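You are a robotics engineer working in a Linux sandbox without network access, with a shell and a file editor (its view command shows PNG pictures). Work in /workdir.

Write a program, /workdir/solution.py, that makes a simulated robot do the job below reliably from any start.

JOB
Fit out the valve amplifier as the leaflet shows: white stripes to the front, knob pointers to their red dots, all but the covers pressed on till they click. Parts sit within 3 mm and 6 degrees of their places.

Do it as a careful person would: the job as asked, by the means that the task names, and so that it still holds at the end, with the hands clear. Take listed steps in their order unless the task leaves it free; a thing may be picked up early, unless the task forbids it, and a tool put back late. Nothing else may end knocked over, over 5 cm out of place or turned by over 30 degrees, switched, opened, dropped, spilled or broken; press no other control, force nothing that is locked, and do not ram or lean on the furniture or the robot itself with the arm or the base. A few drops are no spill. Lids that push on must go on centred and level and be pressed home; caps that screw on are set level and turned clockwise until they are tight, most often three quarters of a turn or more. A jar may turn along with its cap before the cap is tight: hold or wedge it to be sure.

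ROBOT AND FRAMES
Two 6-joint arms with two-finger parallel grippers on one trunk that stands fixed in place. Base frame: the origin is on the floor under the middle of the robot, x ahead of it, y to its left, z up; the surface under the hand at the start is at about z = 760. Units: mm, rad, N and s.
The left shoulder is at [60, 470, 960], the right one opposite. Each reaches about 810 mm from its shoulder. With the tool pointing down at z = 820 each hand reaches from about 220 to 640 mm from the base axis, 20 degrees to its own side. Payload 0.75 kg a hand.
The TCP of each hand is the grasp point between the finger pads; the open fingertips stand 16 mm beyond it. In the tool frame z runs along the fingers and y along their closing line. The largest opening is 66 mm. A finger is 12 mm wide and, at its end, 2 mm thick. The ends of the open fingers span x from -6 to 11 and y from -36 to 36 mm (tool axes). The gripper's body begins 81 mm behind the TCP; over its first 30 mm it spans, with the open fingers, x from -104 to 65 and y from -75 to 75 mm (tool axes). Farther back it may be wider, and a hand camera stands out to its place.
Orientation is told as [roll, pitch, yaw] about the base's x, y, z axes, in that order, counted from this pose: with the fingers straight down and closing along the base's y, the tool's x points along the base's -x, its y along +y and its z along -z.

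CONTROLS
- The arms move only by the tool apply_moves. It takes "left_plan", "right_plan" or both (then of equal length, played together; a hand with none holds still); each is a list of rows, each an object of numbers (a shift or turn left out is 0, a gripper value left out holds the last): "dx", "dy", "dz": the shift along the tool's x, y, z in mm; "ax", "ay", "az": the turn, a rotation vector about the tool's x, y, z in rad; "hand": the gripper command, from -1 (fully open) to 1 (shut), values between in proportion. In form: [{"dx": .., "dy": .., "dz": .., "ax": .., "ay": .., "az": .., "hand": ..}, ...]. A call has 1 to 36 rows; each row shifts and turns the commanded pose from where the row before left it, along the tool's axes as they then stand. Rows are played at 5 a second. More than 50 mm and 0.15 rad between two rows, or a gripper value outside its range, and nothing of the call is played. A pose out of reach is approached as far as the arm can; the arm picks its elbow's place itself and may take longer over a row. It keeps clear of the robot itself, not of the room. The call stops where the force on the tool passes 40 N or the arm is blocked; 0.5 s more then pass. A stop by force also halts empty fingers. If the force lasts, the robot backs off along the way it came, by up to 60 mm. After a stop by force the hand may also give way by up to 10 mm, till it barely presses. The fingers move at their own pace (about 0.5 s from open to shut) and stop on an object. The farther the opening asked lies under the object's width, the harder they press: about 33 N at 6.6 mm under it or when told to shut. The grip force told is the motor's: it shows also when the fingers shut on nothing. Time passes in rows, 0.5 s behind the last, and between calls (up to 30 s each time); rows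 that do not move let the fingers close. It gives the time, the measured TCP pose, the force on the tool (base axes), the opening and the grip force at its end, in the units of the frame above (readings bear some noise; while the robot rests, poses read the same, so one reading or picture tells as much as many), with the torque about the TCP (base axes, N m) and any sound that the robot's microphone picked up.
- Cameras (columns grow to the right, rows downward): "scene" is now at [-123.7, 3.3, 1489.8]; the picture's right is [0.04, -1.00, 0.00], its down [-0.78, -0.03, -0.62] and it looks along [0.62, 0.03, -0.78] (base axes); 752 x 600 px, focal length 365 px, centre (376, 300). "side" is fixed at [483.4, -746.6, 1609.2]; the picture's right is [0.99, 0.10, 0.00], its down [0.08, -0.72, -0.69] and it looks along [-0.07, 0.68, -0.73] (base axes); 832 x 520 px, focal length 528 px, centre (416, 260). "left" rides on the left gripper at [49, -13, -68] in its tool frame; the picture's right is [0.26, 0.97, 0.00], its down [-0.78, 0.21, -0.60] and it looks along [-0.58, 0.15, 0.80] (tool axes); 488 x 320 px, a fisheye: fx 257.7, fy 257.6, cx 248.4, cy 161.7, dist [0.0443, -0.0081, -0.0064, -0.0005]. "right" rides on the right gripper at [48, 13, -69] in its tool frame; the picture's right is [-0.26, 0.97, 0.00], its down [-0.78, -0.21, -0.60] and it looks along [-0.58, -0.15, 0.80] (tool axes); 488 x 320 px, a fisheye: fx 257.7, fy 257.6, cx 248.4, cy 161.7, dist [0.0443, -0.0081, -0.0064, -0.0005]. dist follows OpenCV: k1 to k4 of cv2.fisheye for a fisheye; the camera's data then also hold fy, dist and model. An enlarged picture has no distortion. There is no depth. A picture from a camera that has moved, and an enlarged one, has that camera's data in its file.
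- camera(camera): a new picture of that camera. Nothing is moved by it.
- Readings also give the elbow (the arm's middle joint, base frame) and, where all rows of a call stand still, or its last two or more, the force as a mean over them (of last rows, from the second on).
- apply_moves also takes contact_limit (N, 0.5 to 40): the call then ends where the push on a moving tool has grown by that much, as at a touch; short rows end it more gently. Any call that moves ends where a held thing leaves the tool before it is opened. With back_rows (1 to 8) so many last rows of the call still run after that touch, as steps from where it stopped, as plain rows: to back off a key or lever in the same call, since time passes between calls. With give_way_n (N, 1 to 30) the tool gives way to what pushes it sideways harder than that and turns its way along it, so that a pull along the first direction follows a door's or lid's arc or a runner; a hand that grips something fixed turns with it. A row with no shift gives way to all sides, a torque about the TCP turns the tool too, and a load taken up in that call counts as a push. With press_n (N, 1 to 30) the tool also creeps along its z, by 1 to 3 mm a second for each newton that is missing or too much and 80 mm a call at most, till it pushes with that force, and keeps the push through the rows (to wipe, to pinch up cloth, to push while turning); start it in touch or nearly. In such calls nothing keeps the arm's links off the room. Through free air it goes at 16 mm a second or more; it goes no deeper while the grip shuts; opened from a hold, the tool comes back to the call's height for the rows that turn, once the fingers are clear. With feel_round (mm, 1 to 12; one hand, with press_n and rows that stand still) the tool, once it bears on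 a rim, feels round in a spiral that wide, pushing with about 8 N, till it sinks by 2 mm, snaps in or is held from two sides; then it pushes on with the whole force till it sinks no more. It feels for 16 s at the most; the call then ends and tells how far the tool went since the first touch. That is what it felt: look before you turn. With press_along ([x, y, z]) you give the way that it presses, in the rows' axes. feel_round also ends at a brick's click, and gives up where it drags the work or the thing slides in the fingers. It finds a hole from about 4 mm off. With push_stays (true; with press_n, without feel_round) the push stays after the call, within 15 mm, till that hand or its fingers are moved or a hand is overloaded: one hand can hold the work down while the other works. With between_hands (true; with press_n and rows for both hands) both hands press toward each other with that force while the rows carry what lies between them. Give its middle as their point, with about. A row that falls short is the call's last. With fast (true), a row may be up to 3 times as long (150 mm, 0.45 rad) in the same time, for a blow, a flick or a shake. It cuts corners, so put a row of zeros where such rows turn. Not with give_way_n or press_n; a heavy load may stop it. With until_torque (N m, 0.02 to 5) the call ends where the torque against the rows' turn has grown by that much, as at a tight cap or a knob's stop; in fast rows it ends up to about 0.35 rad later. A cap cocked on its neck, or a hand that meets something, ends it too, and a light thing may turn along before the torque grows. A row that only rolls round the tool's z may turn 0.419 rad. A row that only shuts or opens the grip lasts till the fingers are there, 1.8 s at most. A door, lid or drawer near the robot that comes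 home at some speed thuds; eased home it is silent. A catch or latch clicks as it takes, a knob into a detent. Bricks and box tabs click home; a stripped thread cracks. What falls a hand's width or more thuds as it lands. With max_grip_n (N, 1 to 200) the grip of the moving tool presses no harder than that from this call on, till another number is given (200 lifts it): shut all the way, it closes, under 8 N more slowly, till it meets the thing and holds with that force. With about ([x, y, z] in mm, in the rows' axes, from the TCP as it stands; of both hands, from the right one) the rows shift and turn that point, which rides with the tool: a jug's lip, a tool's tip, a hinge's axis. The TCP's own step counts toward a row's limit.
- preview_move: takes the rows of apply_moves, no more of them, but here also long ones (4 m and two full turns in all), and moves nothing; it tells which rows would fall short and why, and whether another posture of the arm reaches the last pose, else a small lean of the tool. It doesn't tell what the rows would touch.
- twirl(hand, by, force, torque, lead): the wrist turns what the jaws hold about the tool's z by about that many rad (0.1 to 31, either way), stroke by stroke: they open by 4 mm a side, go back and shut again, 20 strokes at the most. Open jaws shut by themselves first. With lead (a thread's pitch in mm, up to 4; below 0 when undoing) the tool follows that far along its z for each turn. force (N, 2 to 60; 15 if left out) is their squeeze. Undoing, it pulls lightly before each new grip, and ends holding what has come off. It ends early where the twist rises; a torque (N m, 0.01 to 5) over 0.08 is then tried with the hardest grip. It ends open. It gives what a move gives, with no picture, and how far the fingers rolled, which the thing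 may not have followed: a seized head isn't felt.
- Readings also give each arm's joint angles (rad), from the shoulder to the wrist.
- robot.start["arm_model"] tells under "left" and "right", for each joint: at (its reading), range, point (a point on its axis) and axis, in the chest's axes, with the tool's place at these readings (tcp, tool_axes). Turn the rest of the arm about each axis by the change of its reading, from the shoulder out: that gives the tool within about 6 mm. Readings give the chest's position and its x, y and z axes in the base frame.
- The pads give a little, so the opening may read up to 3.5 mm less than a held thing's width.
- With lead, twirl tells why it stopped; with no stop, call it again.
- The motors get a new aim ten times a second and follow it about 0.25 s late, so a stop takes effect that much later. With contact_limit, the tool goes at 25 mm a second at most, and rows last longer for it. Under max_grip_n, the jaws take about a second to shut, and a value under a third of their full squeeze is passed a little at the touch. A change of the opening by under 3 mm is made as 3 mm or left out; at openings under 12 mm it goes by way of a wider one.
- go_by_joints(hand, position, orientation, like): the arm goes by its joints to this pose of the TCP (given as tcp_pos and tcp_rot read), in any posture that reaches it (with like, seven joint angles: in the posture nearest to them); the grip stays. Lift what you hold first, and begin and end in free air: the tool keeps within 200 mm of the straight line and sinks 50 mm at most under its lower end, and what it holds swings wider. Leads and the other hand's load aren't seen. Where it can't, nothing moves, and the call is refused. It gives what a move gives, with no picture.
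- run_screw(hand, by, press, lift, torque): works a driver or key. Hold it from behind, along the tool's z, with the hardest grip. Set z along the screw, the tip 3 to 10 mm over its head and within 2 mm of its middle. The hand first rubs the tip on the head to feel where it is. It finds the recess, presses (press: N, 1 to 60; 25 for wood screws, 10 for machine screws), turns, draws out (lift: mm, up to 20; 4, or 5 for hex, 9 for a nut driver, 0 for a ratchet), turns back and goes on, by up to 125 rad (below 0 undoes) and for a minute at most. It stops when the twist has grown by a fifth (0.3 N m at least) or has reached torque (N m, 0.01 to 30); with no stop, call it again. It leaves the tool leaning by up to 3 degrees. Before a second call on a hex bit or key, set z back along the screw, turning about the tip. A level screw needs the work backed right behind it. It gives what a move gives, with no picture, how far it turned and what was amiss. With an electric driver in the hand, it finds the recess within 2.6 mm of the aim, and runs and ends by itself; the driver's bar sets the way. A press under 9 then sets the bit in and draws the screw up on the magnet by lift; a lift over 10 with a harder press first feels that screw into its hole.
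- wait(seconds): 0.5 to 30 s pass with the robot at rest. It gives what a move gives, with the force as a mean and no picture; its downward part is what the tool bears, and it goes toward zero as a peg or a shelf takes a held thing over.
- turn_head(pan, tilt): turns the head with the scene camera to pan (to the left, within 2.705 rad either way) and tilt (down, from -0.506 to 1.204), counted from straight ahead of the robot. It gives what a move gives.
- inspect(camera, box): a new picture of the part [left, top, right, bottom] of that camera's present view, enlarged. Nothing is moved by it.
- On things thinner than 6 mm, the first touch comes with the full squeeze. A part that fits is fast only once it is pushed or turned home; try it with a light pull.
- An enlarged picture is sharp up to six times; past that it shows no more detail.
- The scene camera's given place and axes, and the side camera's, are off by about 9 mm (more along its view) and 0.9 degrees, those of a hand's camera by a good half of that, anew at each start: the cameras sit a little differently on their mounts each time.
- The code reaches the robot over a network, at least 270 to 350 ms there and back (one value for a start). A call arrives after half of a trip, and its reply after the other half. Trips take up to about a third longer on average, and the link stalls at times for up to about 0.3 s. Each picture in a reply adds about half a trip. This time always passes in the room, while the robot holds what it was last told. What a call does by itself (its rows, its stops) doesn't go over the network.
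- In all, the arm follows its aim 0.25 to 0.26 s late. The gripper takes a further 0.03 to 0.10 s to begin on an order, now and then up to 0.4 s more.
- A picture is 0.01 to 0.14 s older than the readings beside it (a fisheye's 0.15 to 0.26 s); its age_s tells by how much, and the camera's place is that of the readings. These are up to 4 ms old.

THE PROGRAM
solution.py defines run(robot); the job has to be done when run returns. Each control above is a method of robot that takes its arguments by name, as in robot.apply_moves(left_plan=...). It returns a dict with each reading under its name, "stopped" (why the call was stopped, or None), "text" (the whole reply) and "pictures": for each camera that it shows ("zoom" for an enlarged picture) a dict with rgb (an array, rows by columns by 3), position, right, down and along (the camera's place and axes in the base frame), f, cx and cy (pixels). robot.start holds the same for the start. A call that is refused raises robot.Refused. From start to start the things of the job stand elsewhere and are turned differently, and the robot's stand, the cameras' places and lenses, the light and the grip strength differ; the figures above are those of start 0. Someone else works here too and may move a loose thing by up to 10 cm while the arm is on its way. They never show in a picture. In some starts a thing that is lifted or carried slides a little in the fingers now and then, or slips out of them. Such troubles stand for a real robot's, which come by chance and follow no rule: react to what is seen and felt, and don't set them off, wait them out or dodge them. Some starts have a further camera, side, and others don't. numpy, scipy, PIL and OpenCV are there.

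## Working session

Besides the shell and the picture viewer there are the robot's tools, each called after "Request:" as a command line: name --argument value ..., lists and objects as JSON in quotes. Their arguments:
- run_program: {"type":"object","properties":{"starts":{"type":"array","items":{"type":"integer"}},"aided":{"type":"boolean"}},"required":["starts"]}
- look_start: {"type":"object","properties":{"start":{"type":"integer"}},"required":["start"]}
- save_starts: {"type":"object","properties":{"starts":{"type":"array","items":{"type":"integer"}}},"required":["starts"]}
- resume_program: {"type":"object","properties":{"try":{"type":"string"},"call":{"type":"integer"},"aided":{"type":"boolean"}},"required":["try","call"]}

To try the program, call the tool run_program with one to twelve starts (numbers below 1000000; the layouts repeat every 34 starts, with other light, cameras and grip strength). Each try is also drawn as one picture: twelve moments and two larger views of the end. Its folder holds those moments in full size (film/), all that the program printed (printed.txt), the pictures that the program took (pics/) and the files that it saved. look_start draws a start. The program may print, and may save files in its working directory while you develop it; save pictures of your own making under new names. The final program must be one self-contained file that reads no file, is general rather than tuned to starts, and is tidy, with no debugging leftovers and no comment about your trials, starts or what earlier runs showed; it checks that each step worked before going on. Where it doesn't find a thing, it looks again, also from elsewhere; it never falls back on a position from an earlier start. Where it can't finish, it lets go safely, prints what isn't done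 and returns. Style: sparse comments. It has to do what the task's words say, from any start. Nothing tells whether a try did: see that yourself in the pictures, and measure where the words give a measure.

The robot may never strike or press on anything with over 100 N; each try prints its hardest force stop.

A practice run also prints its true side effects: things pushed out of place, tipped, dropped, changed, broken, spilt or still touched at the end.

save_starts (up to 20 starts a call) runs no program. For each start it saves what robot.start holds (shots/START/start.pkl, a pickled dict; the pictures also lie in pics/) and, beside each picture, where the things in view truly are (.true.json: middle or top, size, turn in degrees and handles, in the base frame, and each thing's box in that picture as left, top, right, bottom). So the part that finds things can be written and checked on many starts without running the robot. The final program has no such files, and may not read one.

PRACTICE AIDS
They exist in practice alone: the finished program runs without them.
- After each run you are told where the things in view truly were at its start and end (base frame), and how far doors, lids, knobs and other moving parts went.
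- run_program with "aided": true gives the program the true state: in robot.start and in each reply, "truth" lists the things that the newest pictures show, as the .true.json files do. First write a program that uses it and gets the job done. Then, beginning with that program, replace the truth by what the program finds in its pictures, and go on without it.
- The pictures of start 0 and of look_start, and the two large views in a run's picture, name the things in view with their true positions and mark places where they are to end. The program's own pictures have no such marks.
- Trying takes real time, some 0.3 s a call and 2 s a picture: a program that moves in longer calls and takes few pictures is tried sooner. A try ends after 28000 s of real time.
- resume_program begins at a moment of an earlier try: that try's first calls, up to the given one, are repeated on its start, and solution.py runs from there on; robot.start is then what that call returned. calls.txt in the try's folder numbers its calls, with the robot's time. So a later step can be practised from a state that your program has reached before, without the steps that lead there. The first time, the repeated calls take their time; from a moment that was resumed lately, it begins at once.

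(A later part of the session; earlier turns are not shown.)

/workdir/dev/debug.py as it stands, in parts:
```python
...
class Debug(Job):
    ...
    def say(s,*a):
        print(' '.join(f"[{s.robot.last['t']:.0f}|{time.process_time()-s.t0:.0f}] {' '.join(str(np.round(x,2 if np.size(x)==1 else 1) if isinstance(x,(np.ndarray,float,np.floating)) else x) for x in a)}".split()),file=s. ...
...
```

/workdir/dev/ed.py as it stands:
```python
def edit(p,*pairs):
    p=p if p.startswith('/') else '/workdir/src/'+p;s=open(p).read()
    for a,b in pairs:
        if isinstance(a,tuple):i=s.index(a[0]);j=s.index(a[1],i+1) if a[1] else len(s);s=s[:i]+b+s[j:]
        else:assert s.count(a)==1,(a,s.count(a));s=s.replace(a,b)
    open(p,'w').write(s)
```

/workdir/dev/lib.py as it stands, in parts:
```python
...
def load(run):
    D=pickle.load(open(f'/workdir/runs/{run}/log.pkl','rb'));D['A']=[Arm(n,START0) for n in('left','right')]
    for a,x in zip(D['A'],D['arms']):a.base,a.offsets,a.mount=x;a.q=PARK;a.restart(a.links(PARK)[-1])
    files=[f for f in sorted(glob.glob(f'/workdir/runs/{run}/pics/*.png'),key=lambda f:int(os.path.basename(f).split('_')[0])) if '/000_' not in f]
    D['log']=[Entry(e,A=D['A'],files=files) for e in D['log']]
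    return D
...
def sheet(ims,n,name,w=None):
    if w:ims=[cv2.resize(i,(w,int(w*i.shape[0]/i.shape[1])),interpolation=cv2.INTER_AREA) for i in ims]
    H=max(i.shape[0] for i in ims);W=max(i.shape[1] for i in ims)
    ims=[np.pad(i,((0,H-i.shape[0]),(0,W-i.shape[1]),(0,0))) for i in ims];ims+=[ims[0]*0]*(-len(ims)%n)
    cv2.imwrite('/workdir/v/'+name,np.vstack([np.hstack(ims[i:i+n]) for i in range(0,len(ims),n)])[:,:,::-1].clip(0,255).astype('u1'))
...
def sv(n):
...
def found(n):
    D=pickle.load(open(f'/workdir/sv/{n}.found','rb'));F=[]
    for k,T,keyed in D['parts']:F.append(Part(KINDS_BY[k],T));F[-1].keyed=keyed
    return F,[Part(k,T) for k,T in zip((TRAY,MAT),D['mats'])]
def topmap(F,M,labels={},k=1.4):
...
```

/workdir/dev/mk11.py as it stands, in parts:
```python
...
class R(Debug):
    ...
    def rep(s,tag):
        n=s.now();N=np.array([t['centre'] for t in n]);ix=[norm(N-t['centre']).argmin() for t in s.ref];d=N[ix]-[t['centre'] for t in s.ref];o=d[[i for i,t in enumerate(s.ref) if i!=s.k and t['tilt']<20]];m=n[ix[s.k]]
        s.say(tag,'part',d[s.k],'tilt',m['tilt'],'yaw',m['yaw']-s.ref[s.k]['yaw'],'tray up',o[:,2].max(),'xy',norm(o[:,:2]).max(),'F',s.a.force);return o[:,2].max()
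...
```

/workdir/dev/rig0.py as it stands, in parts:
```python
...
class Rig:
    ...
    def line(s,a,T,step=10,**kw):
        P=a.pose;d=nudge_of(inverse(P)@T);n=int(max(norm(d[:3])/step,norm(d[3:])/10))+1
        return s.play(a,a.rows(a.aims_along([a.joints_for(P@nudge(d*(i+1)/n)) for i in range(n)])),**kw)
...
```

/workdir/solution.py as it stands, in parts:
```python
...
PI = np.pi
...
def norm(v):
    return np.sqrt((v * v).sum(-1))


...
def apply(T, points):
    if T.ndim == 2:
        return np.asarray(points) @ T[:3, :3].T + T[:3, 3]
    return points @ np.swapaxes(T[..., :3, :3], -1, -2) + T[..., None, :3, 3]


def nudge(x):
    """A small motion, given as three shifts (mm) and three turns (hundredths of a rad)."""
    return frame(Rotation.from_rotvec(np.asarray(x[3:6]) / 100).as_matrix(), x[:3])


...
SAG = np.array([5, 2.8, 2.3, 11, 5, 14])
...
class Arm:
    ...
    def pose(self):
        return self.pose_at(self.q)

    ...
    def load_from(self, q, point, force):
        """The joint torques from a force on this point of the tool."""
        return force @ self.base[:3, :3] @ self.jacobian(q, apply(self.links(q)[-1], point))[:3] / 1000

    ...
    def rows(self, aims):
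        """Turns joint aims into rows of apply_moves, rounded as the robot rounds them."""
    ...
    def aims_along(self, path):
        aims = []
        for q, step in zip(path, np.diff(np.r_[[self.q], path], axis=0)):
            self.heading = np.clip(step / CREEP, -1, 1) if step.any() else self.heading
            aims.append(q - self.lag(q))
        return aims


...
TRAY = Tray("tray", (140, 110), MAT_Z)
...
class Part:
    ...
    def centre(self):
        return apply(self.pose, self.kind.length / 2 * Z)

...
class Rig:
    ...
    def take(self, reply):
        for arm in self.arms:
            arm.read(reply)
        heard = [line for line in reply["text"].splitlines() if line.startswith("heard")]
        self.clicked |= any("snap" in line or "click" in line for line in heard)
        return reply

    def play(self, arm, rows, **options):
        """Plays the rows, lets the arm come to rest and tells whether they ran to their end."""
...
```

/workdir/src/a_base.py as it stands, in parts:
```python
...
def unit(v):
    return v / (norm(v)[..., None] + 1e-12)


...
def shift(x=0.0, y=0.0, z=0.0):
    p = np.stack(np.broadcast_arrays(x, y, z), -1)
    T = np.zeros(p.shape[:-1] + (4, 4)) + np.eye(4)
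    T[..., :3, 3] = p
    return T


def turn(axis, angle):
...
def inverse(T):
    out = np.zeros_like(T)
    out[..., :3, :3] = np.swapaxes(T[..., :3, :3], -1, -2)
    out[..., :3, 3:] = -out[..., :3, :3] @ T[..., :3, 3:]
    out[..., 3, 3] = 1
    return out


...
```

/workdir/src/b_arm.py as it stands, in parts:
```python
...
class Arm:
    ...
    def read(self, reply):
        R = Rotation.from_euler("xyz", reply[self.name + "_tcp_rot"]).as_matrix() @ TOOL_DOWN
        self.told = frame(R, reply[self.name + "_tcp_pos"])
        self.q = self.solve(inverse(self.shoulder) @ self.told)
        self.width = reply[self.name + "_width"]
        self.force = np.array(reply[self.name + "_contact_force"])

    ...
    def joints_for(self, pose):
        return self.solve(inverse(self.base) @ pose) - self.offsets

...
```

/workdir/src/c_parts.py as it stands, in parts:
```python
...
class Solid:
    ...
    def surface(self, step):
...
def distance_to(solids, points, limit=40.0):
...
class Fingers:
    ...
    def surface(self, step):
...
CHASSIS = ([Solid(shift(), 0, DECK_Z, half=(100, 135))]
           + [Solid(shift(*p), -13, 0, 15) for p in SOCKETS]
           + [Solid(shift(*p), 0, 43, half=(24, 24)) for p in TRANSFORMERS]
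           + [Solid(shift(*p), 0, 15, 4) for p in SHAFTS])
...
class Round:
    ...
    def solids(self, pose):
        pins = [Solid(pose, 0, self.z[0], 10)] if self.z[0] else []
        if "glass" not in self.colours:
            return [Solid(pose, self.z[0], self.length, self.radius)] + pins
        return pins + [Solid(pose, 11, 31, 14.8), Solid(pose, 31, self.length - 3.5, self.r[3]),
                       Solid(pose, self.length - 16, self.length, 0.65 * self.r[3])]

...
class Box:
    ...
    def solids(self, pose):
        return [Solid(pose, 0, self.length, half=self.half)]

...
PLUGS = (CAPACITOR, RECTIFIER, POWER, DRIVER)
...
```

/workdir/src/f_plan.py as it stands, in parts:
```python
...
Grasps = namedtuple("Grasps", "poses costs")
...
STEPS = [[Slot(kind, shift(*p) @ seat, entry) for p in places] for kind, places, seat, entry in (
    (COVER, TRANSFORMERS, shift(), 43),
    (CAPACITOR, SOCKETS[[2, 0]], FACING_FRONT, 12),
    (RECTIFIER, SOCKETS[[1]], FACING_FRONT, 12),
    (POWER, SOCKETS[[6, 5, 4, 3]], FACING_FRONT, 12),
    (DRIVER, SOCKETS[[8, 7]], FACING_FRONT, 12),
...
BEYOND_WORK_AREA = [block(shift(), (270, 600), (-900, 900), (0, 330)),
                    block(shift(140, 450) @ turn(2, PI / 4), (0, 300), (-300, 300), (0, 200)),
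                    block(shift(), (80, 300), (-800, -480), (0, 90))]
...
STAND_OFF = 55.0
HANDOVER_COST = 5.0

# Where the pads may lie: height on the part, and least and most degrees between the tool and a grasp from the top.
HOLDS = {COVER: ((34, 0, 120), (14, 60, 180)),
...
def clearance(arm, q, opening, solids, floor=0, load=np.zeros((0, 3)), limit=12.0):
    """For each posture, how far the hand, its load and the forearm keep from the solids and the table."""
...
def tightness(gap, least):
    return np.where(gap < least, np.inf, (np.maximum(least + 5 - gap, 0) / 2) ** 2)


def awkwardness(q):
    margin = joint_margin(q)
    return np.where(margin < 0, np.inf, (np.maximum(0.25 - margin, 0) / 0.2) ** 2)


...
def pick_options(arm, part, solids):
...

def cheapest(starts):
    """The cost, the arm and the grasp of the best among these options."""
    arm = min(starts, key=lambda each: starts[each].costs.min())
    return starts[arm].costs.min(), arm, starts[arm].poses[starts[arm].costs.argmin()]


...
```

```bash
cd /workdir && cat dev/mk11.py dev/e11.py dev/e10.py; for r in $(ls -d runs/01[6-9]* runs/020*); do echo $r; head -14 $r/notes.txt | cut -c1-150; done | tail -75; python3 - <<'E'
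exec(open('/workdir/dev/lib.py').read())
F=np.array([s['F'] for run in ['025_start2','025_start6','025_start8'] for s in load(run)['servo']]);print(np.percentile(F[:,2],[0,1,10,50,90,99,99.7,100]))
E
```

```text
import pickle,glob,base64,sys
S=[pickle.load(open(f,'rb'))['state'] for f in sorted(glob.glob('/workdir/runs/015_*/log.pkl'))]
print('import base64;STATES=pickle.loads(base64.b64decode(%r))'%base64.b64encode(pickle.dumps(S)))
print('''
class R(Debug):
    def __init__(s,robot):
        s.f=open('notes.txt','w');s.t0=0;s.servo=[];s.robot=Spy(robot,s);s.clicked=False
        st=min(STATES,key=lambda x:norm(x['arms'][0]['told'][:3,3]-robot.start['left_tcp_pos']))
        s.arms=[Arm.__new__(Arm) for _ in range(2)]
        for a,d in zip(s.arms,st['arms']):a.__dict__.update(d);a.part=None
        s.a=s.arms[0];s.T0=s.a.pose;s.P=shift(*st['part'][1][:3,3]);s.me=np.array(st['truth']['centre']);s.ref=s.now()
        s.k=norm(np.array([t['centre'] for t in s.ref])-s.me).argmin();s.say(st['part'][0],'tool',s.T0[:3,:3].ravel())
    def now(s):return [t for t in s.robot.inspect(camera='scene',box=[120,170,400,400])['truth'] if t['name'] in('power valve','driver valve','rectifier valve','capacitor')]
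    def rep(s,tag):
        n=s.now();N=np.array([t['centre'] for t in n]);ix=[norm(N-t['centre']).argmin() for t in s.ref];d=N[ix]-[t['centre'] for t in s.ref];o=d[[i for i,t in enumerate(s.ref) if i!=s.k and t['tilt']<20]];m=n[ix[s.k]]
        s.say(tag,'part',d[s.k],'tilt',m['tilt'],'yaw',m['yaw']-s.ref[s.k]['yaw'],'tray up',o[:,2].max(),'xy',norm(o[:,:2]).max(),'F',s.a.force);return o[:,2].max()
    def go(s,keys,n=4):
        keys=np.array(keys,float);x=np.concatenate([np.linspace(a,b,n+1)[1:] for a,b in zip(keys,keys[1:])])
        s.follow(s.a,s.a.joints_for(np.array([s.P@nudge(k*[1,1,1,1.745,1.745,1.745])@inverse(s.P)@s.T0 for k in x])),free=False)
    def test(s,z0=0):
        s.go([[0,0,z0,0,0,0],[0,0,16,0,0,0]]);up=s.rep('TEST')
        if up<1.5:return True
        s.go([[0,0,16,0,0,0],[0,0,6,0,0,0]])
''')
def run(robot):
    s=R(robot);a=s.a
    if abs(s.me[0]-368)<3:
        d=np.array([16,8,0.]);u=unit(d);s.grip(a,62);s.glide(a,moved(a.pose,60*Z))
        T=min((frame(np.c_[np.cross(k*u,-Z),k*u,-Z],s.P[:3,3]*[1,1,0]+d/2+u+27*Z)@shift(-PAD_X) for k in(1,-1)),key=lambda T:abs(a.joints_for(T)[5]-a.q[5]))
        s.follow(a,joint_line(a,a.q,a.joints_for(moved(T,95*Z))));s.glide(a,T);s.rep('down');s.say((a.pose-T)[:3,3]);s.robot.camera(camera='left')
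        s.grip(a,0);s.rep(f'shut {a.width}')
        for i in range(2):s.take(s.robot.wait(seconds=3));s.rep(f'shut {a.width}')
        for ax in(2,0,1):
            s.follow(a,a.joints_for(np.array([T@turn(ax,x) for x in .1*np.sin(np.arange(1,25)*PI/4)])),free=False);s.rep(f'wiggle {a.width}')
        s.robot.camera(camera='left');return
    u=unit(np.array([-.35,1,0]));w=np.cross(Z,u);tip=s.P[:3,3]+8*Z;h=inverse(a.pose)@s.P
    for th in(0,5,10,15,20,25,30,35):
        T=shift(*tip)@nudge(np.r_[0,0,0,w*th*1.745])@shift(*-tip)@s.T0;q=a.joints_for(T)
        load=a.load_from(q,h[:3,3],15*Z);a.heading=np.clip(-load/.3,-1,1)*.5
        s.play(a,a.rows(np.linspace(a.aim,q-a.lag(q,load),5)[1:]));s.rep(f'th {th}');s.say(nudge_of(inverse(T)@a.pose),a.width)
class Done(Exception):pass
class Stopper(Debug):
    def grip(s,arm,o):
        super().grip(arm,o)
        if o==0:raise Done
def run(robot):
    s=Stopper(robot)
    try:
        s.start_up();s.look();th=s.robot.truth;views=s.survey_views();s.loose=from_truth(views,th,s.truthW())
        s.extra['parts']=[(p.kind.name,p.pose,p.keyed,p.share,p.truth) for p in s.loose]
        up=[p for p in s.loose if p.kind in(POWER,DRIVER,RECTIFIER,CAPACITOR) and p.truth['tilt']<30];m=np.median([p.truth['yaw'] for p in up])
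        part=[p for p in up if abs(p.truth['yaw']-m)>5][0];arm=s.arms[0]
        o=pick_options(arm,part,s.obstacles(part));g=o.poses[o.costs.argmin()];s.say(part.kind.name,g[2,2:])
        for i in range(2):s.pick(arm,part,g)
    except Done:
        s.extra['state']=dict(arms=[{k:v for k,v in a.__dict__.items() if k not in('lens','part')} for a in s.arms],part=(part.kind.name,part.pose),truth=part.truth)
    except Exception:s.say(traceback.format_exc());raise
    finally:s.save()
runs/016_start37
[150|0] power valve tool [ 1. 0.2 -0. 0.2 -1. -0. -0. 0. -1. ]
[152|0] TEST part [-2. 2. 7.] tilt 4 yaw -1.0 tray up 10.0 xy 3.61 F [ 0.3 -0.1 -11.9]
[156|0] ax5 +15 part [-2. 1. 1.] tilt 2 yaw 13.0 tray up 0.0 xy 9.85 F [-1. 1.2 -4.2]
[159|0] ax5 -15 part [-2. 2. 1.] tilt 1 yaw -5.0 tray up 0.0 xy 8.49 F [ 0.4 -3.1 -3.4]
[166|0] TEST part [-3. 2. 6.] tilt 2 yaw 5.0 tray up 6.0 xy 13.45 F [ -0.8 -0.4 -12.7]
[170|0] ax3 +10 part [ 0. -4. 2.] tilt 10 yaw 6.0 tray up 0.0 xy 12.73 F [-5.1 8.4 -0.8]
[173|0] ax3 -10 part [-1. 8. 3.] tilt 10 yaw 5.0 tray up 0.0 xy 12.73 F [ 4.6 -3.6 -1.6]
[180|1] TEST part [-2. 3. 7.] tilt 2 yaw 5.0 tray up 5.0 xy 12.17 F [ 0.6 0.6 -10.9]
[184|1] ax4 +10 part [5. 1. 5.] tilt 12 yaw 5.0 tray up 0.0 xy 13.45 F [-8.6 6.5 4.3]
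[187|1] ax4 -10 part [-7. 1. 4.] tilt 6 yaw 5.0 tray up 0.0 xy 13.45 F [ 3.6 -4.2 -2.7]
[194|1] TEST part [-2. 2. 8.] tilt 4 yaw 5.0 tray up 4.0 xy 13.6 F [ 1.3 1. -11.1]
[198|1] ax5 +30 part [-3. 0. 5.] tilt 2 yaw 16.0 tray up 0.0 xy 14.42 F [-8.3 10.7 6.5]
[201|1] ax5 -30 part [-3. 2. 5.] tilt 0 yaw -25.0 tray up 0.0 xy 34.21 F [ 0.2 -0.8 0. ]
[208|1] TEST part [-6. 0. 8.] tilt 2 yaw -4.0 tray up 4.0 xy 21.21 F [ 0.4 -0.5 -10.9]
runs/017_start4
[153|0] power valve tool [ 0.2 -1. 0. -1. -0.2 0. -0. -0. -1. ]
[155|0] TEST part [-3. 2. 8.] tilt 1 yaw 0.0 tray up 10.0 xy 7.21 F [ -0.5 -0.4 -12.1]
[159|0] ax5 +15 part [-2. 1. 0.] tilt 1 yaw 11.0 tray up 0.0 xy 19.1 F [ 0.6 0.3 -4.1]
[162|0] ax5 -15 part [-3. 1. 1.] tilt 0 yaw -15.0 tray up 0.0 xy 9.43 F [-5.9 1.9 -3.9]
[169|0] TEST part [-3. 1. 7.] tilt 1 yaw 3.0 tray up 9.0 xy 17.69 F [ -1.2 -0.1 -11.4]
[173|1] ax3 +10 part [-1. -5. 2.] tilt 7 yaw 3.0 tray up 0.0 xy 18.44 F [-8.8 5.9 -1.1]
[176|1] ax3 -10 part [-1. 6. 4.] tilt 10 yaw 3.0 tray up 0.0 xy 18.44 F [ 6.9 -3.1 -4.3]
[184|1] TEST part [-3. 1. 7.] tilt 0 yaw 3.0 tray up 4.0 xy 17.8 F [ -1.1 -0.2 -11.8]
[188|1] ax4 +10 part [5. 1. 3.] tilt 10 yaw 3.0 tray up 0.0 xy 18.38 F [-9.7 5.6 0.6]
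[191|1] ax4 -10 part [-8. 1. 4.] tilt 10 yaw 3.0 tray up 0.0 xy 18.38 F [ 4.2 -1.7 0. ]
[198|1] TEST part [-3. 1. 7.] tilt 1 yaw 3.0 tray up 4.0 xy 17.8 F [ -0.3 0.9 -11.3]
[202|1] ax5 +30 part [-2. 2. 5.] tilt 1 yaw 13.0 tray up 0.0 xy 19.1 F [-3.8 2.4 2.2]
[205|1] ax5 -30 part [0. 3. 4.] tilt 1 yaw -11.0 tray up 0.0 xy 7.62 F [-9.8 3.1 2.8]
[212|1] TEST part [-4. 5. 7.] tilt 1 yaw 14.0 tray up 5.0 xy 41.04 F [ -1.3 0. -11.4]
runs/018_start7
[148|0] rectifier valve tool [-1. 0.3 0. 0.3 1. -0. -0. -0. -1. ]
[151|0] TEST part [-2. 0. 7.] tilt 1 yaw 0.0 tray up 6.0 xy 3.0 F [ 0.8 -0.8 -8.6]
[154|0] ax5 +15 part [0. 0. 0.] tilt 1 yaw 3.0 tray up 0.0 xy 2.24 F [ 2.7 -1.1 -1.5]
[158|0] ax5 -15 part [-2. -3. 0.] tilt 0 yaw -11.0 tray up 0.0 xy 13.04 F [ 2.9 -3.8 -3.3]
[164|0] TEST part [-2. 0. 6.] tilt 0 yaw 4.0 tray up 5.0 xy 23.35 F [-0.5 0.4 -8.4]
[168|1] ax3 +10 part [-1. -9. 3.] tilt 9 yaw 5.0 tray up 22.0 xy 28.84 F [-14.3 9.3 -0.2]
[172|1] ax3 -10 part [-1. 4. 7.] tilt 5 yaw 4.0 tray up 6.0 xy 21.93 F [ 9.8 -6.2 1.2]
[179|1] TEST part [0. 1. 6.] tilt 1 yaw 5.0 tray up 5.0 xy 23.35 F [ 0.6 0.1 -7.9]
[183|1] ax4 +10 part [5. 0. 1.] tilt 3 yaw 6.0 tray up 0.0 xy 24.21 F [-0.5 0.3 3.5]
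[186|1] ax4 -10 part [-6. 1. 1.] tilt 4 yaw 7.0 tray up 0.0 xy 31.83 F [14.1 -3.9 -3.5]
[193|1] TEST part [-2. -1. 4.] tilt 2 yaw 7.0 tray up 2.0 xy 37.48 F [-0.7 -0.3 -8.8]
[197|1] ax5 +30 part [-1. -1. 1.] tilt 1 yaw 11.0 tray up 0.0 xy 38.21 F [ 6.7 -3.7 -1.2]
[200|1] ax5 -30 part [-3. 1. 1.] tilt 0 yaw -18.0 tray up 0.0 xy 38.29 F [11.9 -6.1 -2.2]
[208|1] TEST part [-2. 1. 5.] tilt 0 yaw 6.0 tray up 4.0 xy 20.62 F [-0.6 1. -9. ]
runs/019_start37
[150|0] power valve tool [ 1. 0.2 -0. 0.2 -1. -0. -0. 0. -1. ]
[162|0] down part [ 0. 2. -1.] tilt 0 yaw -1.0 tray up 0.0 xy 0.0 F [ 2.2 -1.3 3.4]
[162|0] [0. 0.1 0.2]
[169|0] shut 45.6 part [ 0. 2. -1.] tilt 1 yaw -2.0 tray up 0.0 xy 0.0 F [-2.7 1.8 4.1]
[173|0] shut 45.6 part [ 0. 2. -1.] tilt 1 yaw -2.0 tray up 0.0 xy 0.0 F [-2. 1.6 2.6]
[178|0] shut 45.6 part [ 0. 2. -1.] tilt 1 yaw -2.0 tray up 0.0 xy 1.0 F [-0.7 1.7 3. ]
[184|0] wiggle 45.6 part [-1. 3. 0.] tilt 1 yaw -1.0 tray up 0.0 xy 7.07 F [-3.9 3.4 -0.8]
[190|0] wiggle 45.2 part [0. 3. 0.] tilt 3 yaw 5.0 tray up 0.0 xy 6.4 F [-6.7 5.7 3.6]
[196|1] wiggle 45.6 part [-1. 3. 0.] tilt 1 yaw 6.0 tray up 0.0 xy 7.07 F [-4.9 5.2 3.4]
runs/020_start7
[148|0] rectifier valve tool [-1. 0.3 0. 0.3 1. -0. -0. -0. -1. ]
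[151|0] th 0 part [0. 0. 0.] tilt 0 yaw 0.0 tray up 0.0 xy 0.0 F [ 8.8 -3.3 13.8]
[151|0] [ 0.2 0. 0.2 -0.2 -0.3 0.1] 34.0
[153|0] th 5 part [-1. 1. 0.] tilt 2 yaw 0.0 tray up 0.0 xy 0.0 F [10.4 -6.2 11.4]
[153|0] [-1. -2.2 0.9 -0.8 -0. 0.7] 34.2
[155|0] th 10 part [-2. 3. 1.] tilt 4 yaw -1.0 tray up 0.0 xy 1.0 F [10.8 -7.1 13.1]
[155|0] [-1.7 -4.3 1.5 -1.1 0.2 1.6] 34.7
[157|0] th 15 part [-3. 5. 1.] tilt 8 yaw -2.0 tray up 0.0 xy 1.0 F [10.9 -6.7 11.8]
[157|0] [-1.5 -5.7 1.7 -1. -0.1 2. ] 35.0
[160|0] th 20 part [-5. 7. 2.] tilt 12 yaw -2.0 tray up 0.0 xy 1.0 F [ 9.8 -6.9 10.8]
[160|0] [-0.9 -6.8 1.3 -1. -0.1 2.3] 35.6
[162|0] th 25 part [-6. 11. 2.] tilt 17 yaw -2.0 tray up 0.0 xy 1.0 F [ 7.7 -6.2 13.1]
[162|0] [-1.1 -6.8 -0.1 -0. 0.2 2.2] 35.6
[164|0] th 30 part [-7. 15. 2.] tilt 22 yaw -2.0 tray up 0.0 xy 1.0 F [ 4.4 -4.5 15.4]
[-6.   -5.4  -4.05  0.5   2.95  3.8   4.26  4.8 ]
```

```bash
cd /workdir && for r in runs/016* runs/017* runs/018* runs/020*; do echo $r; tail -n +15 $r/notes.txt | cut -c1-110; done; tail -22 runs/016_start37/solution.py; python3 - <<'E'
exec(open('/workdir/dev/lib.py').read())
ims=[]
for n in (3,4,7,9,10,23):
    F,M=found(n);R=apply(M[0].pose,TRAY.RINGS);L={}
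    for p in F:
        if p.upright and p.centre[1]>0:
            d=(p.pose[:3,3]-R)[:,:2];k=norm(d).argmin()
            if norm(d[k])>5:L[p]='JAM';print(n,p.kind.name,p.pose[:3,3],d[k],np.degrees(np.arccos(p.pose[2,2])))
    im=topmap([p for p in F if p.centre[1]>0],M,L,1.3);cv2.putText(im,str(n),(5,20),0,.7,(0,0,0),2);y=int((M[0].centre[1]+140-135)*1.3);im=np.pad(im,((0,0),(0,70),(0,0)),constant_values=255);cv2.rectangle(im,(y,78),(y+100,338),(0,0,0),2);ims.append(im)
sheet(ims,3,'a.png')
E
```

```text
runs/016_start37
[212|1] ax3 +20 part [ -5. -14. 3.] tilt 21 yaw -2.0 tray up 1.0 xy 14.14 F [-6.4 8.3 1.4]
[215|1] ax3 -20 part [-4. 13. 4.] tilt 20 yaw -3.0 tray up 0.0 xy 14.14 F [ 5.2 -4. -1.2]
[222|1] TEST part [-6. 1. 8.] tilt 3 yaw -4.0 tray up 4.0 xy 14.42 F [ 0.2 -0.1 -10.2]
[226|1] ax4 +20 part [8. 0. 5.] tilt 23 yaw -5.0 tray up 0.0 xy 13.6 F [-10.5 6.5 3.7]
[229|1] ax4 -20 part [-17. 1. 4.] tilt 15 yaw -5.0 tray up 0.0 xy 13.6 F [ 2.3 -0.9 3.3]
[236|1] TEST part [-6. 2. 8.] tilt 7 yaw -4.0 tray up 0.0 xy 15.65 F [ 1.3 -1. -12. ]
runs/017_start4
[216|1] ax3 +20 part [-3. -6. 2.] tilt 16 yaw 14.0 tray up 0.0 xy 41.23 F [-10.1 8.2 2. ]
[220|1] ax3 -20 part [-1. 16. 4.] tilt 17 yaw 17.0 tray up 0.0 xy 41.23 F [-5.3 1.4 12.8]
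[227|1] TEST part [-4. 5. 7.] tilt 3 yaw 17.0 tray up 9.0 xy 43.19 F [ -0.1 -0.5 -11.5]
[231|1] ax4 +20 part [11. 5. 2.] tilt 22 yaw 17.0 tray up 6.0 xy 44.05 F [-10.3 2.9 0.2]
[234|1] ax4 -20 part [-12. 5. 8.] tilt 20 yaw 18.0 tray up 6.0 xy 44.05 F [ 3.6 -2.3 4.5]
[241|1] TEST part [ 0. 6. 14.] tilt 3 yaw 17.0 tray up 6.0 xy 44.05 F [-1.6 0.8 -4.5]
runs/018_start7
[212|1] ax3 +20 part [ -3. -15. 4.] tilt 15 yaw 6.0 tray up 44.0 xy 36.25 F [ 4.3 -1.8 11.5]
[215|1] ax3 -20 part [-1. 5. 15.] tilt 10 yaw 3.0 tray up 13.0 xy 16.28 F [ 7.8 -8.5 5.3]
[222|1] TEST part [-2. 3. 6.] tilt 2 yaw 4.0 tray up 4.0 xy 14.32 F [ 0.8 1. -8.4]
[226|1] ax4 +20 part [-17. 10. 2.] tilt 5 yaw 6.0 tray up 0.0 xy 25.18 F [11.4 -6. 11. ]
[229|1] ax4 -20 part [-16. 1. 1.] tilt 5 yaw 6.0 tray up 1.0 xy 31.76 F [10.9 -2.6 -3.4]
[236|1] TEST part [ 0. -1. 10.] tilt 5 yaw 8.0 tray up 7.0 xy 39.62 F [-2.5 1.3 -7.8]
runs/020_start7
[164|0] [-1.7 -6.5 -1.1 0.3 0.6 2.1] 35.8
[167|0] th 35 part [-9. 20. 2.] tilt 29 yaw 0.0 tray up 0.0 xy 0.0 F [-1.3 0.7 18.4]
[167|0] [-1.4 -7.2 -2.8 0.3 -0.2 1.2] 35.8
        for a,d in zip(s.arms,st['arms']):a.__dict__.update(d);a.part=None
        s.a=s.arms[0];s.T0=s.a.pose;s.P=shift(*st['part'][1][:3,3]);s.me=np.array(st['truth']['centre']);s.ref=s.now()
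        s.k=norm(np.array([t['centre'] for t in s.ref])-s.me).argmin();s.say(st['part'][0],'tool',s.T0[:3,:3].ravel())
    def now(s):return [t for t in s.robot.inspect(camera='scene',box=[120,170,400,400])['truth'] if t['name'] in('power valve','driver valve','rectifier valve','capacitor')]
    def rep(s,tag):
        n=s.now();N=np.array([t['centre'] for t in n]);ix=[norm(N-t['centre']).argmin() for t in s.ref];d=N[ix]-[t['centre'] for t in s.ref];o=d[[i for i,t in enumerate(s.ref) if i!=s.k and t['tilt']<20]];m=n[ix[s.k]]
        s.say(tag,'part',d[s.k],'tilt',m['tilt'],'yaw',m['yaw']-s.ref[s.k]['yaw'],'tray up',o[:,2].max(),'xy',norm(o[:,:2]).max(),'F',s.a.force);return o[:,2].max()
    def go(s,keys,n=4):
        keys=np.array(keys,float);x=np.concatenate([np.linspace(a,b,n+1)[1:] for a,b in zip(keys,keys[1:])])
        s.follow(s.a,s.a.joints_for(np.array([s.P@nudge(k*[1,1,1,1.745,1.745,1.745])@inverse(s.P)@s.T0 for k in x])),free=False)
    def test(s,z0=0):
        s.go([[0,0,z0,0,0,0],[0,0,16,0,0,0]]);up=s.rep('TEST')
        if up<1.5:return True
        s.go([[0,0,16,0,0,0],[0,0,6,0,0,0]])

def run(robot):
    s=R(robot)
    if s.test():return
    for ax,amp in((5,15),(3,10),(4,10),(5,30),(3,20),(4,20)):
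        b=np.array([0,0,6.,0,0,0]);e=np.eye(6)[ax]*amp
        s.go([b,b+e]);s.rep(f'ax{ax} +{amp}');s.go([b+e,b,b-e]);s.rep(f'ax{ax} -{amp}');s.go([b-e,b,b+e,b,b-e,b])
        if s.test(6):return
3 power valve [-11.41 265.37  10.73] [-16.35  -7.87] 0.17996963087125376
4 power valve [  9.02 275.31  11.63] [  8.49 -15.07] 0.2765480416444583
7 rectifier valve [ 80.1  198.52  10.76] [-13.96 -14.11] 0.3147263924664305
9 capacitor [-64.01 252.61  11.27] [ 17.61 -14.1 ] 0.2888092607981688
9 power valve [114.85 291.04  11.93] [ 6.58 17.87] 0.7829487408256806
10 capacitor [131.48 373.97  12.38] [ 7.66 17.59] 0.495064604994862
10 driver valve [-54.44 224.02  11.32] [ 7.39 17.2 ] 0.36542646881768887
23 rectifier valve [ 79.96 213.53  10.23] [-19.04  -2.37] 0.5024922878921061
```

View /workdir/v/a.png

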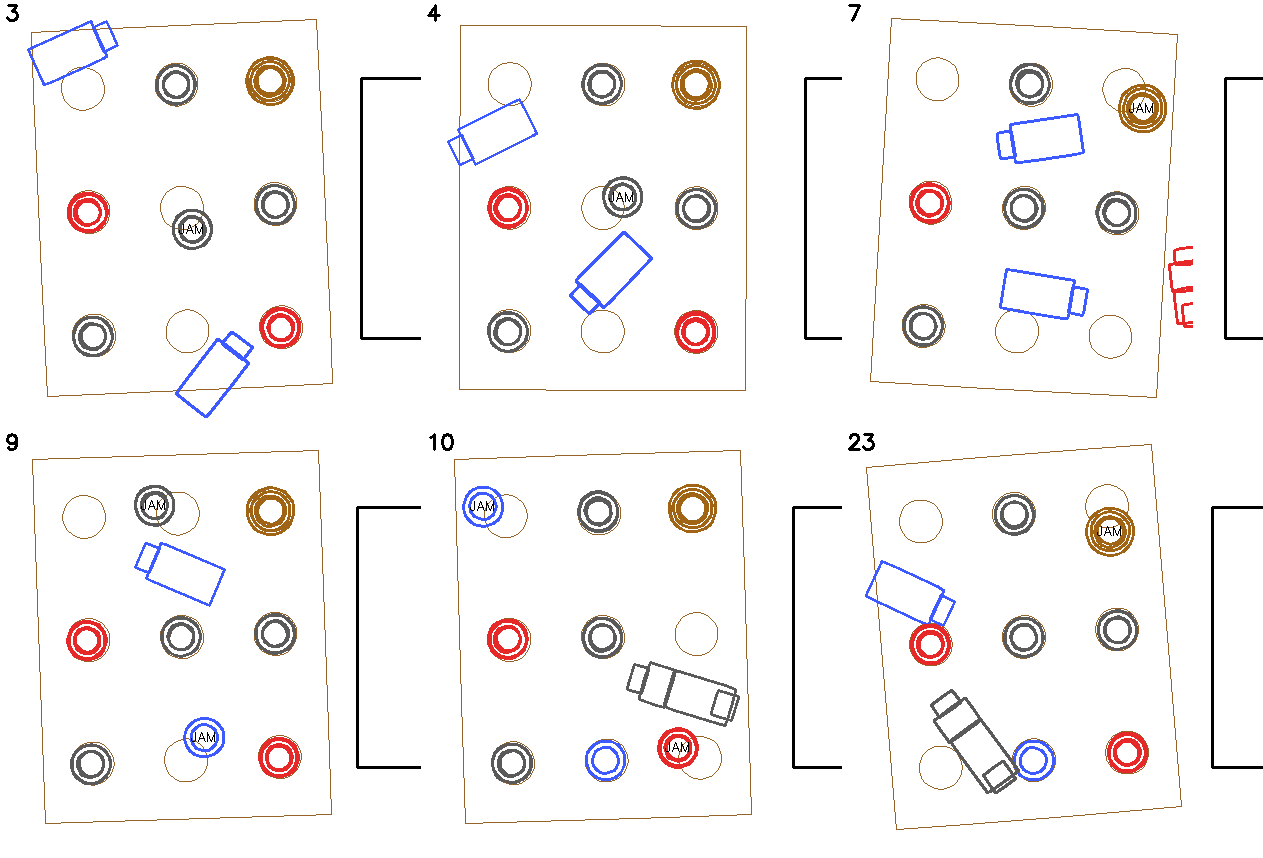

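```bash
cd /workdir && python3 - <<'E'
exec(open('dev/ed.py').read())
edit('f_plan.py',
("    return np.where(margin < 0, np.inf, (np.maximum(0.25 - margin, 0) / 0.2) ** 2)",
 "    stretch = np.maximum(1.1 - q[..., 2], 0) / 0.3\n    return np.where(margin < 0, np.inf, (np.maximum(0.25 - margin, 0) / 0.2) ** 2 + stretch ** 2)"),
("def cheapest(starts):",'''def wedged(part, tray):
    """If the part's pins are caught on the wall of a ring, the way that this wall runs."""
    offsets = np.cross(Z, part.pose[:3, 3] - apply(tray.pose, TRAY.RINGS))
    offset = offsets[norm(offsets).argmin()]
    return unit(offset) if part.kind in PLUGS and part.pose[2, 2] > 0.9 and 7 < norm(offset) < 27 else None


def levering(part, tools, wall, angle):
    """The tool's poses when it has tipped the part over the edge of its base, along the fingers' closing line."""
    way = unit(tools[..., :3, 1] * [1, 1, 0]) * np.sign(tools[..., :3, 1] @ wall)[..., None]
    pivot = shift(*apply(part.pose, 11 * Z)) @ turn(2, np.arctan2(way[..., 1], way[..., 0])) @ shift(13)
    return pivot @ turn(1, angle) @ inverse(pivot) @ tools


def lever_costs(arm, part, grasps, wall, solids):
    tools = part.pose @ grasps
    costs = 12 * (1 - abs(tools[:, :3, 1] @ wall)) + (part.kind.length - grasps[:, 2, 3]) / 8 + 2 * (1 + tools[:, 2, 2])
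    before = arm.joints_for(tools)
    body = np.concatenate([solid.surface(9) for solid in part.solids()])
    body = body[body[:, 2] > 40]
    for angle in LEVER_ANGLE * np.array([0.3, 0.6, 0.8, 1]):
        tipped = levering(part, tools, wall, angle)
        q = arm.joints_for(tipped)
        costs += awkwardness(q) / 2 + tightness(distance_to(solids, apply(tipped @ inverse(tools), body), 6.0).min(1), 0) / 4
        costs[abs(q - before).max(1) > 0.9] = np.inf
        open_, before = costs < np.inf, q
        if open_.any():
            costs[open_] += tightness(clearance(arm, q[open_], 2 * part.kind.radius, solids, limit=8), 2) / 2
    return costs


def lever_options(arm, part, wall, solids):
    poses, costs = pick_options(arm, part, solids)
    if len(costs):
        costs = costs + np.minimum(*(lever_costs(arm, part, poses, way, solids) for way in (wall, -wall)))
    return Grasps(poses[costs < np.inf], costs[costs < np.inf])


def cheapest(starts):'''),
("HANDOVER_COST = 5.0\n","HANDOVER_COST = 5.0\nLEVER_ANGLE = 0.87\n"))
E
cat > /tmp/e.py <<'E'
exec(open('/workdir/dev/lib.py').read())
for n in (3,4,7,9,10,23,44):
    F,M=found(n);_,_,A=sv(n)
    for p in F:
        w=wedged(p,M[0])
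        if w is None:continue
        so=CHASSIS+BEYOND_WORK_AREA+[s for o in F+M if o is not p and (o.kind not in PLUGS or PLUGS.index(o.kind)>=PLUGS.index(p.kind)) for s in o.solids()]+[s for st in STEPS[:PLUGS.index(p.kind)+1] for sl in st for s in sl.kind.solids(sl.pose)]
        t=time.time();o=lever_options(A[0],p,w,so);print(n,p.kind.name,len(o.costs),round(time.time()-t,1))
        for i in np.argsort(o.costs)[:3]:
            g=o.poses[i];T=p.pose@g;way=min((w,-w),key=lambda x:lever_costs(A[0],p,g[None],x,so)[0])
            print('   ',o.costs[i].round(1),'h',g[2,3].round(),'tilt',np.degrees(np.arccos(-g[2,2])).round(),'dir',(T[:2,1]*np.sign(T[:3,1]@way)),'tang',abs(T[:3,1]@w).round(2),A[0].joints_for(levering(p,T,way,LEVER_ANGLE)))
E
python3 /tmp/e.py
```

```text
3 power valve 19 1.0
    1.5 h 73.0 tilt 15.0 dir [-0.43  0.9 ] tang 1.0 [ 0.27  0.33  2.36  1.56  0.82 -0.85]
    5.4 h 58.0 tilt 30.0 dir [-0.65  0.76] tang 0.97 [ 0.28  0.42  2.34  1.63  0.91 -0.79]
    5.8 h 74.0 tilt 0.0 dir [-0.34 -0.94] tang 0.7 [ 1.11  0.87  1.22 -0.59  1.72 -2.34]
4 power valve 8 0.9
    3.1 h 74.0 tilt 0.0 dir [-1.    0.02] tang 0.86 [ 0.8   0.24  2.51 -2.08  0.63  1.05]
    4.2 h 73.0 tilt 45.0 dir [0.72 0.69] tang 0.97 [-0.08  0.62  1.9   1.23  1.18 -1.47]
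    4.8 h 61.0 tilt 0.0 dir [-1.    0.02] tang 0.86 [ 0.77  0.28  2.48 -2.13  0.63  1.09]
7 rectifier valve 7 0.6
    9.6 h 86.0 tilt 15.0 dir [-0.95 -0.31] tang 0.46 [ 0.73  0.49  1.97 -1.66  0.52  0.84]
    10.2 h 85.0 tilt 0.0 dir [-0.95 -0.31] tang 0.46 [ 0.8   0.58  1.76 -1.2   0.79  0.45]
    11.2 h 86.0 tilt 15.0 dir [-0.84 -0.54] tang 0.21 [ 0.8   0.59  1.76 -1.28  0.75  0.68]
9 capacitor 0 1.1
9 power valve 8 1.1
    6.0 h 62.0 tilt 30.0 dir [ 0.62 -0.79] tang 0.85 [ 0.64  1.11  0.8  -0.7   1.86  1.06]
    6.2 h 75.0 tilt 15.0 dir [ 0.39 -0.92] tang 0.68 [ 0.64  1.1   0.74 -0.62  1.89  0.88]
    7.3 h 62.0 tilt 15.0 dir [ 0.39 -0.92] tang 0.68 [ 0.63  1.07  0.84 -0.61  1.83  0.92]
10 capacitor 0 0.5
10 driver valve 105 1.1
    1.2 h 51.0 tilt 15.0 dir [-0.92  0.39] tang 1.0 [ 0.87  0.36  2.4  -2.07  0.69  0.89]
    1.6 h 51.0 tilt 15.0 dir [-0.79  0.62] tang 0.97 [ 0.27  0.35  2.41  2.04  0.68 -0.94]
    1.6 h 51.0 tilt 15.0 dir [-0.99  0.14] tang 0.96 [ 0.97  0.43  2.25 -1.61  0.82  0.72]
23 rectifier valve 4 0.6
    6.3 h 86.0 tilt 30.0 dir [-0.54 -0.84] tang 0.77 [ 0.89  0.79  1.42 -1.18  0.99  0.87]
    6.4 h 86.0 tilt 15.0 dir [-0.74 -0.67] tang 0.57 [ 0.88  0.75  1.44 -1.07  1.    0.64]
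    8.5 h 85.0 tilt 0.0 dir [-0.74 -0.67] tang 0.57 [ 0.88  0.92  1.1  -0.87  1.33  0.42]
44 capacitor 0 0.5
44 driver valve 109 1.1
    1.2 h 51.0 tilt 15.0 dir [-0.93  0.36] tang 1.0 [ 0.88  0.37  2.39 -2.03  0.7   0.89]
    1.4 h 51.0 tilt 15.0 dir [-0.81  0.59] tang 0.98 [ 0.28  0.35  2.43  2.1   0.68 -0.97]
    1.7 h 49.0 tilt 30.0 dir [-0.93  0.36] tang 1.0 [ 0.99  0.48  2.23 -1.62  0.93  0.63]
```

```bash
cd /workdir && cat > dev/e14.py <<'E'
def run(robot):
    s=R(robot);a=s.a;p=s.P[:3,3]
    tab=np.array([[-11,265,-16.3,-7.9],[9,275,8.5,-15],[80,198,-14,-14],[-64,252,17.6,-14],[-54,224,7.4,17.2],[80,213,-19,-2.4]])
    d=unit(np.r_[tab[norm(tab[:,:2]-p[:2]).argmin(),2:],0]);t=np.cross(Z,d);c=p*[1,1,0]+16*Z-5*d;h=apply(inverse(s.T0),c)
    def rock(rv,f):
        z=apply(a.pose,h)[2]-16
        Q=a.joints_for(np.array([shift(*c+z*Z)@nudge(np.r_[0,0,0,r*1.745])@shift(*-c)@s.T0 for r in rv]))
        aims=a.aims_along(Q);aims=[m-SAG*a.load_from(q,h,-f*Z)/1000 for m,q in zip(aims,Q)]
        s.play(a,a.rows(aims));s.say('z',apply(a.pose,h)-c)
    rock(np.zeros((4,3)),9);s.rep('hang');s.take(s.robot.wait(seconds=20));s.rep('hung')
    ph=np.arange(1,37)*PI/6;ramp=np.minimum(1,np.minimum(np.arange(1,37),np.arange(35,-1,-1))/3)[:,None];S,C=np.sin(ph)[:,None],np.cos(ph)[:,None]
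    for name,rv in(('tang',14*S*d),('cone',12*ramp*(S*d+C*t)),('rad',14*S*t),('twist',14*S*Z)):
        for i in range(3):
            rock(rv,3.5);s.rep(name)
            if apply(a.pose,h)[2]>16+22:return
        rock(rv[:3],3.5);s.rep(' peak');rock(rv[:3][::-1]*[[1],[.7],[0]],0)
E
(cat src/*.py dev/debug.py; python3 dev/mk11.py; cat dev/e14.py) > solution.py; python3 -c "import solution"
```

```text
(no output)
```

Request:
resume_program --try "015_start37" --call 73 --aided true

```text
start 37: the program ran to its end; ended at 321 s after 62 calls; force stops 0; side effects: amp power1 is still touched; picture: runs/026_start37/film.png
truly, at the start (base frame, mm): transformer cover middle [474.0, -333.0, 792.0], turned -105.0 degrees; transformer cover middle [474.0, -424.0, 792.0], turned -89.0 degrees; power valve middle [286.0, 266.0, 811.0], turned -87.0 degrees; power valve middle [368.0, 190.0, 811.0], turned -65.0 degrees; power valve middle [387.0, 126.0, 811.0], turned -87.0 degrees; power valve middle [479.0, 202.0, 811.0], turned -87.0 degrees; driver valve middle [292.0, 122.0, 799.0], turned -87.0 degrees; driver valve middle [381.0, 270.0, 799.0], turned -87.0 degrees; rectifier valve middle [482.0, 130.0, 817.0], turned -87.0 degrees; capacitor middle [259.0, 171.0, 783.0], turned -132.0 degrees; capacitor middle [505.0, 280.0, 783.0], turned -160.0 degrees; valve shield middle [387.0, -263.0, 786.0], turned -110.0 degrees; valve shield middle [366.0, -483.0, 786.0], turned 0.0 degrees; amplifier knob middle [287.0, -301.0, 776.0], turned -89.0 degrees; amplifier knob middle [270.0, -351.0, 776.0], turned -66.0 degrees; amplifier knob middle [289.0, -441.0, 776.0], turned -89.0 degrees
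truly, at the end (base frame, mm): transformer cover middle [474.0, -333.0, 792.0], turned -105.0 degrees; transformer cover middle [474.0, -424.0, 792.0], turned -89.0 degrees; power valve middle [288.0, 269.0, 811.0], turned -91.0 degrees; power valve middle [368.0, 189.0, 833.0], turned -67.0 degrees; power valve middle [382.0, 125.0, 811.0], turned -90.0 degrees; power valve middle [477.0, 196.0, 811.0], turned -90.0 degrees; driver valve middle [287.0, 126.0, 799.0], turned -90.0 degrees; driver valve middle [383.0, 268.0, 799.0], turned -91.0 degrees; rectifier valve middle [477.0, 124.0, 817.0], turned -90.0 degrees; capacitor middle [256.0, 176.0, 783.0], turned -138.0 degrees; capacitor middle [508.0, 272.0, 783.0], turned -162.0 degrees; valve shield middle [387.0, -263.0, 786.0], turned -110.0 degrees; valve shield middle [366.0, -483.0, 786.0], turned 0.0 degrees; amplifier knob middle [287.0, -301.0, 776.0], turned -89.0 degrees; amplifier knob middle [270.0, -351.0, 776.0], turned -66.0 degrees; amplifier knob middle [289.0, -441.0, 776.0], turned -89.0 degrees
```

Request:
resume_program --try "015_start9" --call 73 --aided true

```text
start 9: the program ran to its end; ended at 313 s after 62 calls; force stops 0; side effects: amp cell0 is still touched; picture: runs/027_start9/film.png
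truly, at the start (base frame, mm): transformer cover middle [469.0, -205.0, 792.0], turned -92.0 degrees; transformer cover middle [454.0, -295.0, 792.0], turned -56.0 degrees; power valve middle [295.0, 365.0, 811.0], turned -88.0 degrees; power valve middle [393.0, 296.0, 811.0], turned -88.0 degrees; power valve middle [395.0, 224.0, 811.0], turned -88.0 degrees; power valve middle [493.0, 316.0, 813.0], turned -155.0 degrees; driver valve middle [300.0, 221.0, 799.0], turned -88.0 degrees; driver valve middle [390.0, 368.0, 799.0], turned -88.0 degrees; rectifier valve middle [490.0, 227.0, 817.0], turned -88.0 degrees; capacitor middle [316.0, 278.0, 801.0], turned -101.0 degrees; capacitor middle [443.0, 298.0, 783.0], turned -23.0 degrees; valve shield middle [354.0, -245.0, 787.0], turned -131.0 degrees; valve shield middle [373.0, -361.0, 787.0], turned 95.0 degrees; amplifier knob middle [285.0, -185.0, 776.0], turned -92.0 degrees; amplifier knob middle [283.0, -255.0, 776.0], turned -92.0 degrees; amplifier knob middle [281.0, -325.0, 776.0], turned -92.0 degrees
truly, at the end (base frame, mm): transformer cover middle [469.0, -205.0, 792.0], turned -92.0 degrees; transformer cover middle [454.0, -295.0, 792.0], turned -56.0 degrees; power valve middle [295.0, 366.0, 811.0], turned -88.0 degrees; power valve middle [392.0, 297.0, 811.0], turned -88.0 degrees; power valve middle [394.0, 225.0, 811.0], turned -88.0 degrees; power valve middle [493.0, 316.0, 812.0], turned -156.0 degrees; driver valve middle [299.0, 222.0, 799.0], turned -88.0 degrees; driver valve middle [390.0, 369.0, 799.0], turned -88.0 degrees; rectifier valve middle [489.0, 228.0, 817.0], turned -88.0 degrees; capacitor middle [315.0, 277.0, 817.0], turned -101.0 degrees; capacitor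 middle [443.0, 299.0, 783.0], turned -23.0 degrees; valve shield middle [354.0, -245.0, 787.0], turned -131.0 degrees; valve shield middle [373.0, -361.0, 787.0], turned 95.0 degrees; amplifier knob middle [285.0, -185.0, 776.0], turned -92.0 degrees; amplifier knob middle [283.0, -255.0, 776.0], turned -92.0 degrees; amplifier knob middle [281.0, -325.0, 776.0], turned -92.0 degrees
```

Request:
resume_program --try "015_start23" --call 70 --aided true

```text
start 23: the program ran to its end; ended at 285 s after 52 calls; force stops 0; side effects: amp rect0 is still touched; picture: runs/028_start23/film.png
truly, at the start (base frame, mm): transformer cover middle [576.0, -261.0, 792.0], turned -90.0 degrees; transformer cover middle [577.0, -371.0, 792.0], turned -90.0 degrees; power valve middle [398.0, 294.0, 782.0], turned -61.0 degrees; power valve middle [478.0, 255.0, 811.0], turned -85.0 degrees; power valve middle [483.0, 183.0, 811.0], turned -85.0 degrees; power valve middle [572.0, 263.0, 811.0], turned -85.0 degrees; driver valve middle [389.0, 176.0, 799.0], turned -85.0 degrees; driver valve middle [472.0, 327.0, 799.0], turned -85.0 degrees; rectifier valve middle [559.0, 189.0, 817.0], turned -62.0 degrees; capacitor middle [383.0, 247.0, 801.0], turned -85.0 degrees; capacitor middle [509.0, 341.0, 783.0], turned 152.0 degrees; valve shield middle [506.0, -221.0, 786.0], turned 49.0 degrees; valve shield middle [509.0, -396.0, 786.0], turned -168.0 degrees; amplifier knob middle [406.0, -264.0, 776.0], turned -129.0 degrees; amplifier knob middle [392.0, -317.0, 776.0], turned -90.0 degrees; amplifier knob middle [395.0, -406.0, 776.0], turned 79.0 degrees
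truly, at the end (base frame, mm): transformer cover middle [576.0, -261.0, 792.0], turned -90.0 degrees; transformer cover middle [577.0, -371.0, 792.0], turned -90.0 degrees; power valve middle [420.0, 326.0, 783.0], turned 124.0 degrees; power valve middle [492.0, 268.0, 811.0], turned -98.0 degrees; power valve middle [482.0, 197.0, 811.0], turned -98.0 degrees; power valve middle [586.0, 255.0, 811.0], turned -98.0 degrees; driver valve middle [389.0, 210.0, 799.0], turned -98.0 degrees; driver valve middle [502.0, 339.0, 799.0], turned -97.0 degrees; rectifier valve middle [559.0, 188.0, 836.0], turned -71.0 degrees; capacitor middle [399.0, 281.0, 801.0], turned -98.0 degrees; capacitor middle [555.0, 337.0, 783.0], turned -35.0 degrees; valve shield middle [506.0, -221.0, 786.0], turned 49.0 degrees; valve shield middle [509.0, -396.0, 786.0], turned -168.0 degrees; amplifier knob middle [406.0, -264.0, 776.0], turned -129.0 degrees; amplifier knob middle [392.0, -317.0, 776.0], turned -90.0 degrees; amplifier knob middle [395.0, -406.0, 776.0], turned 79.0 degrees
```

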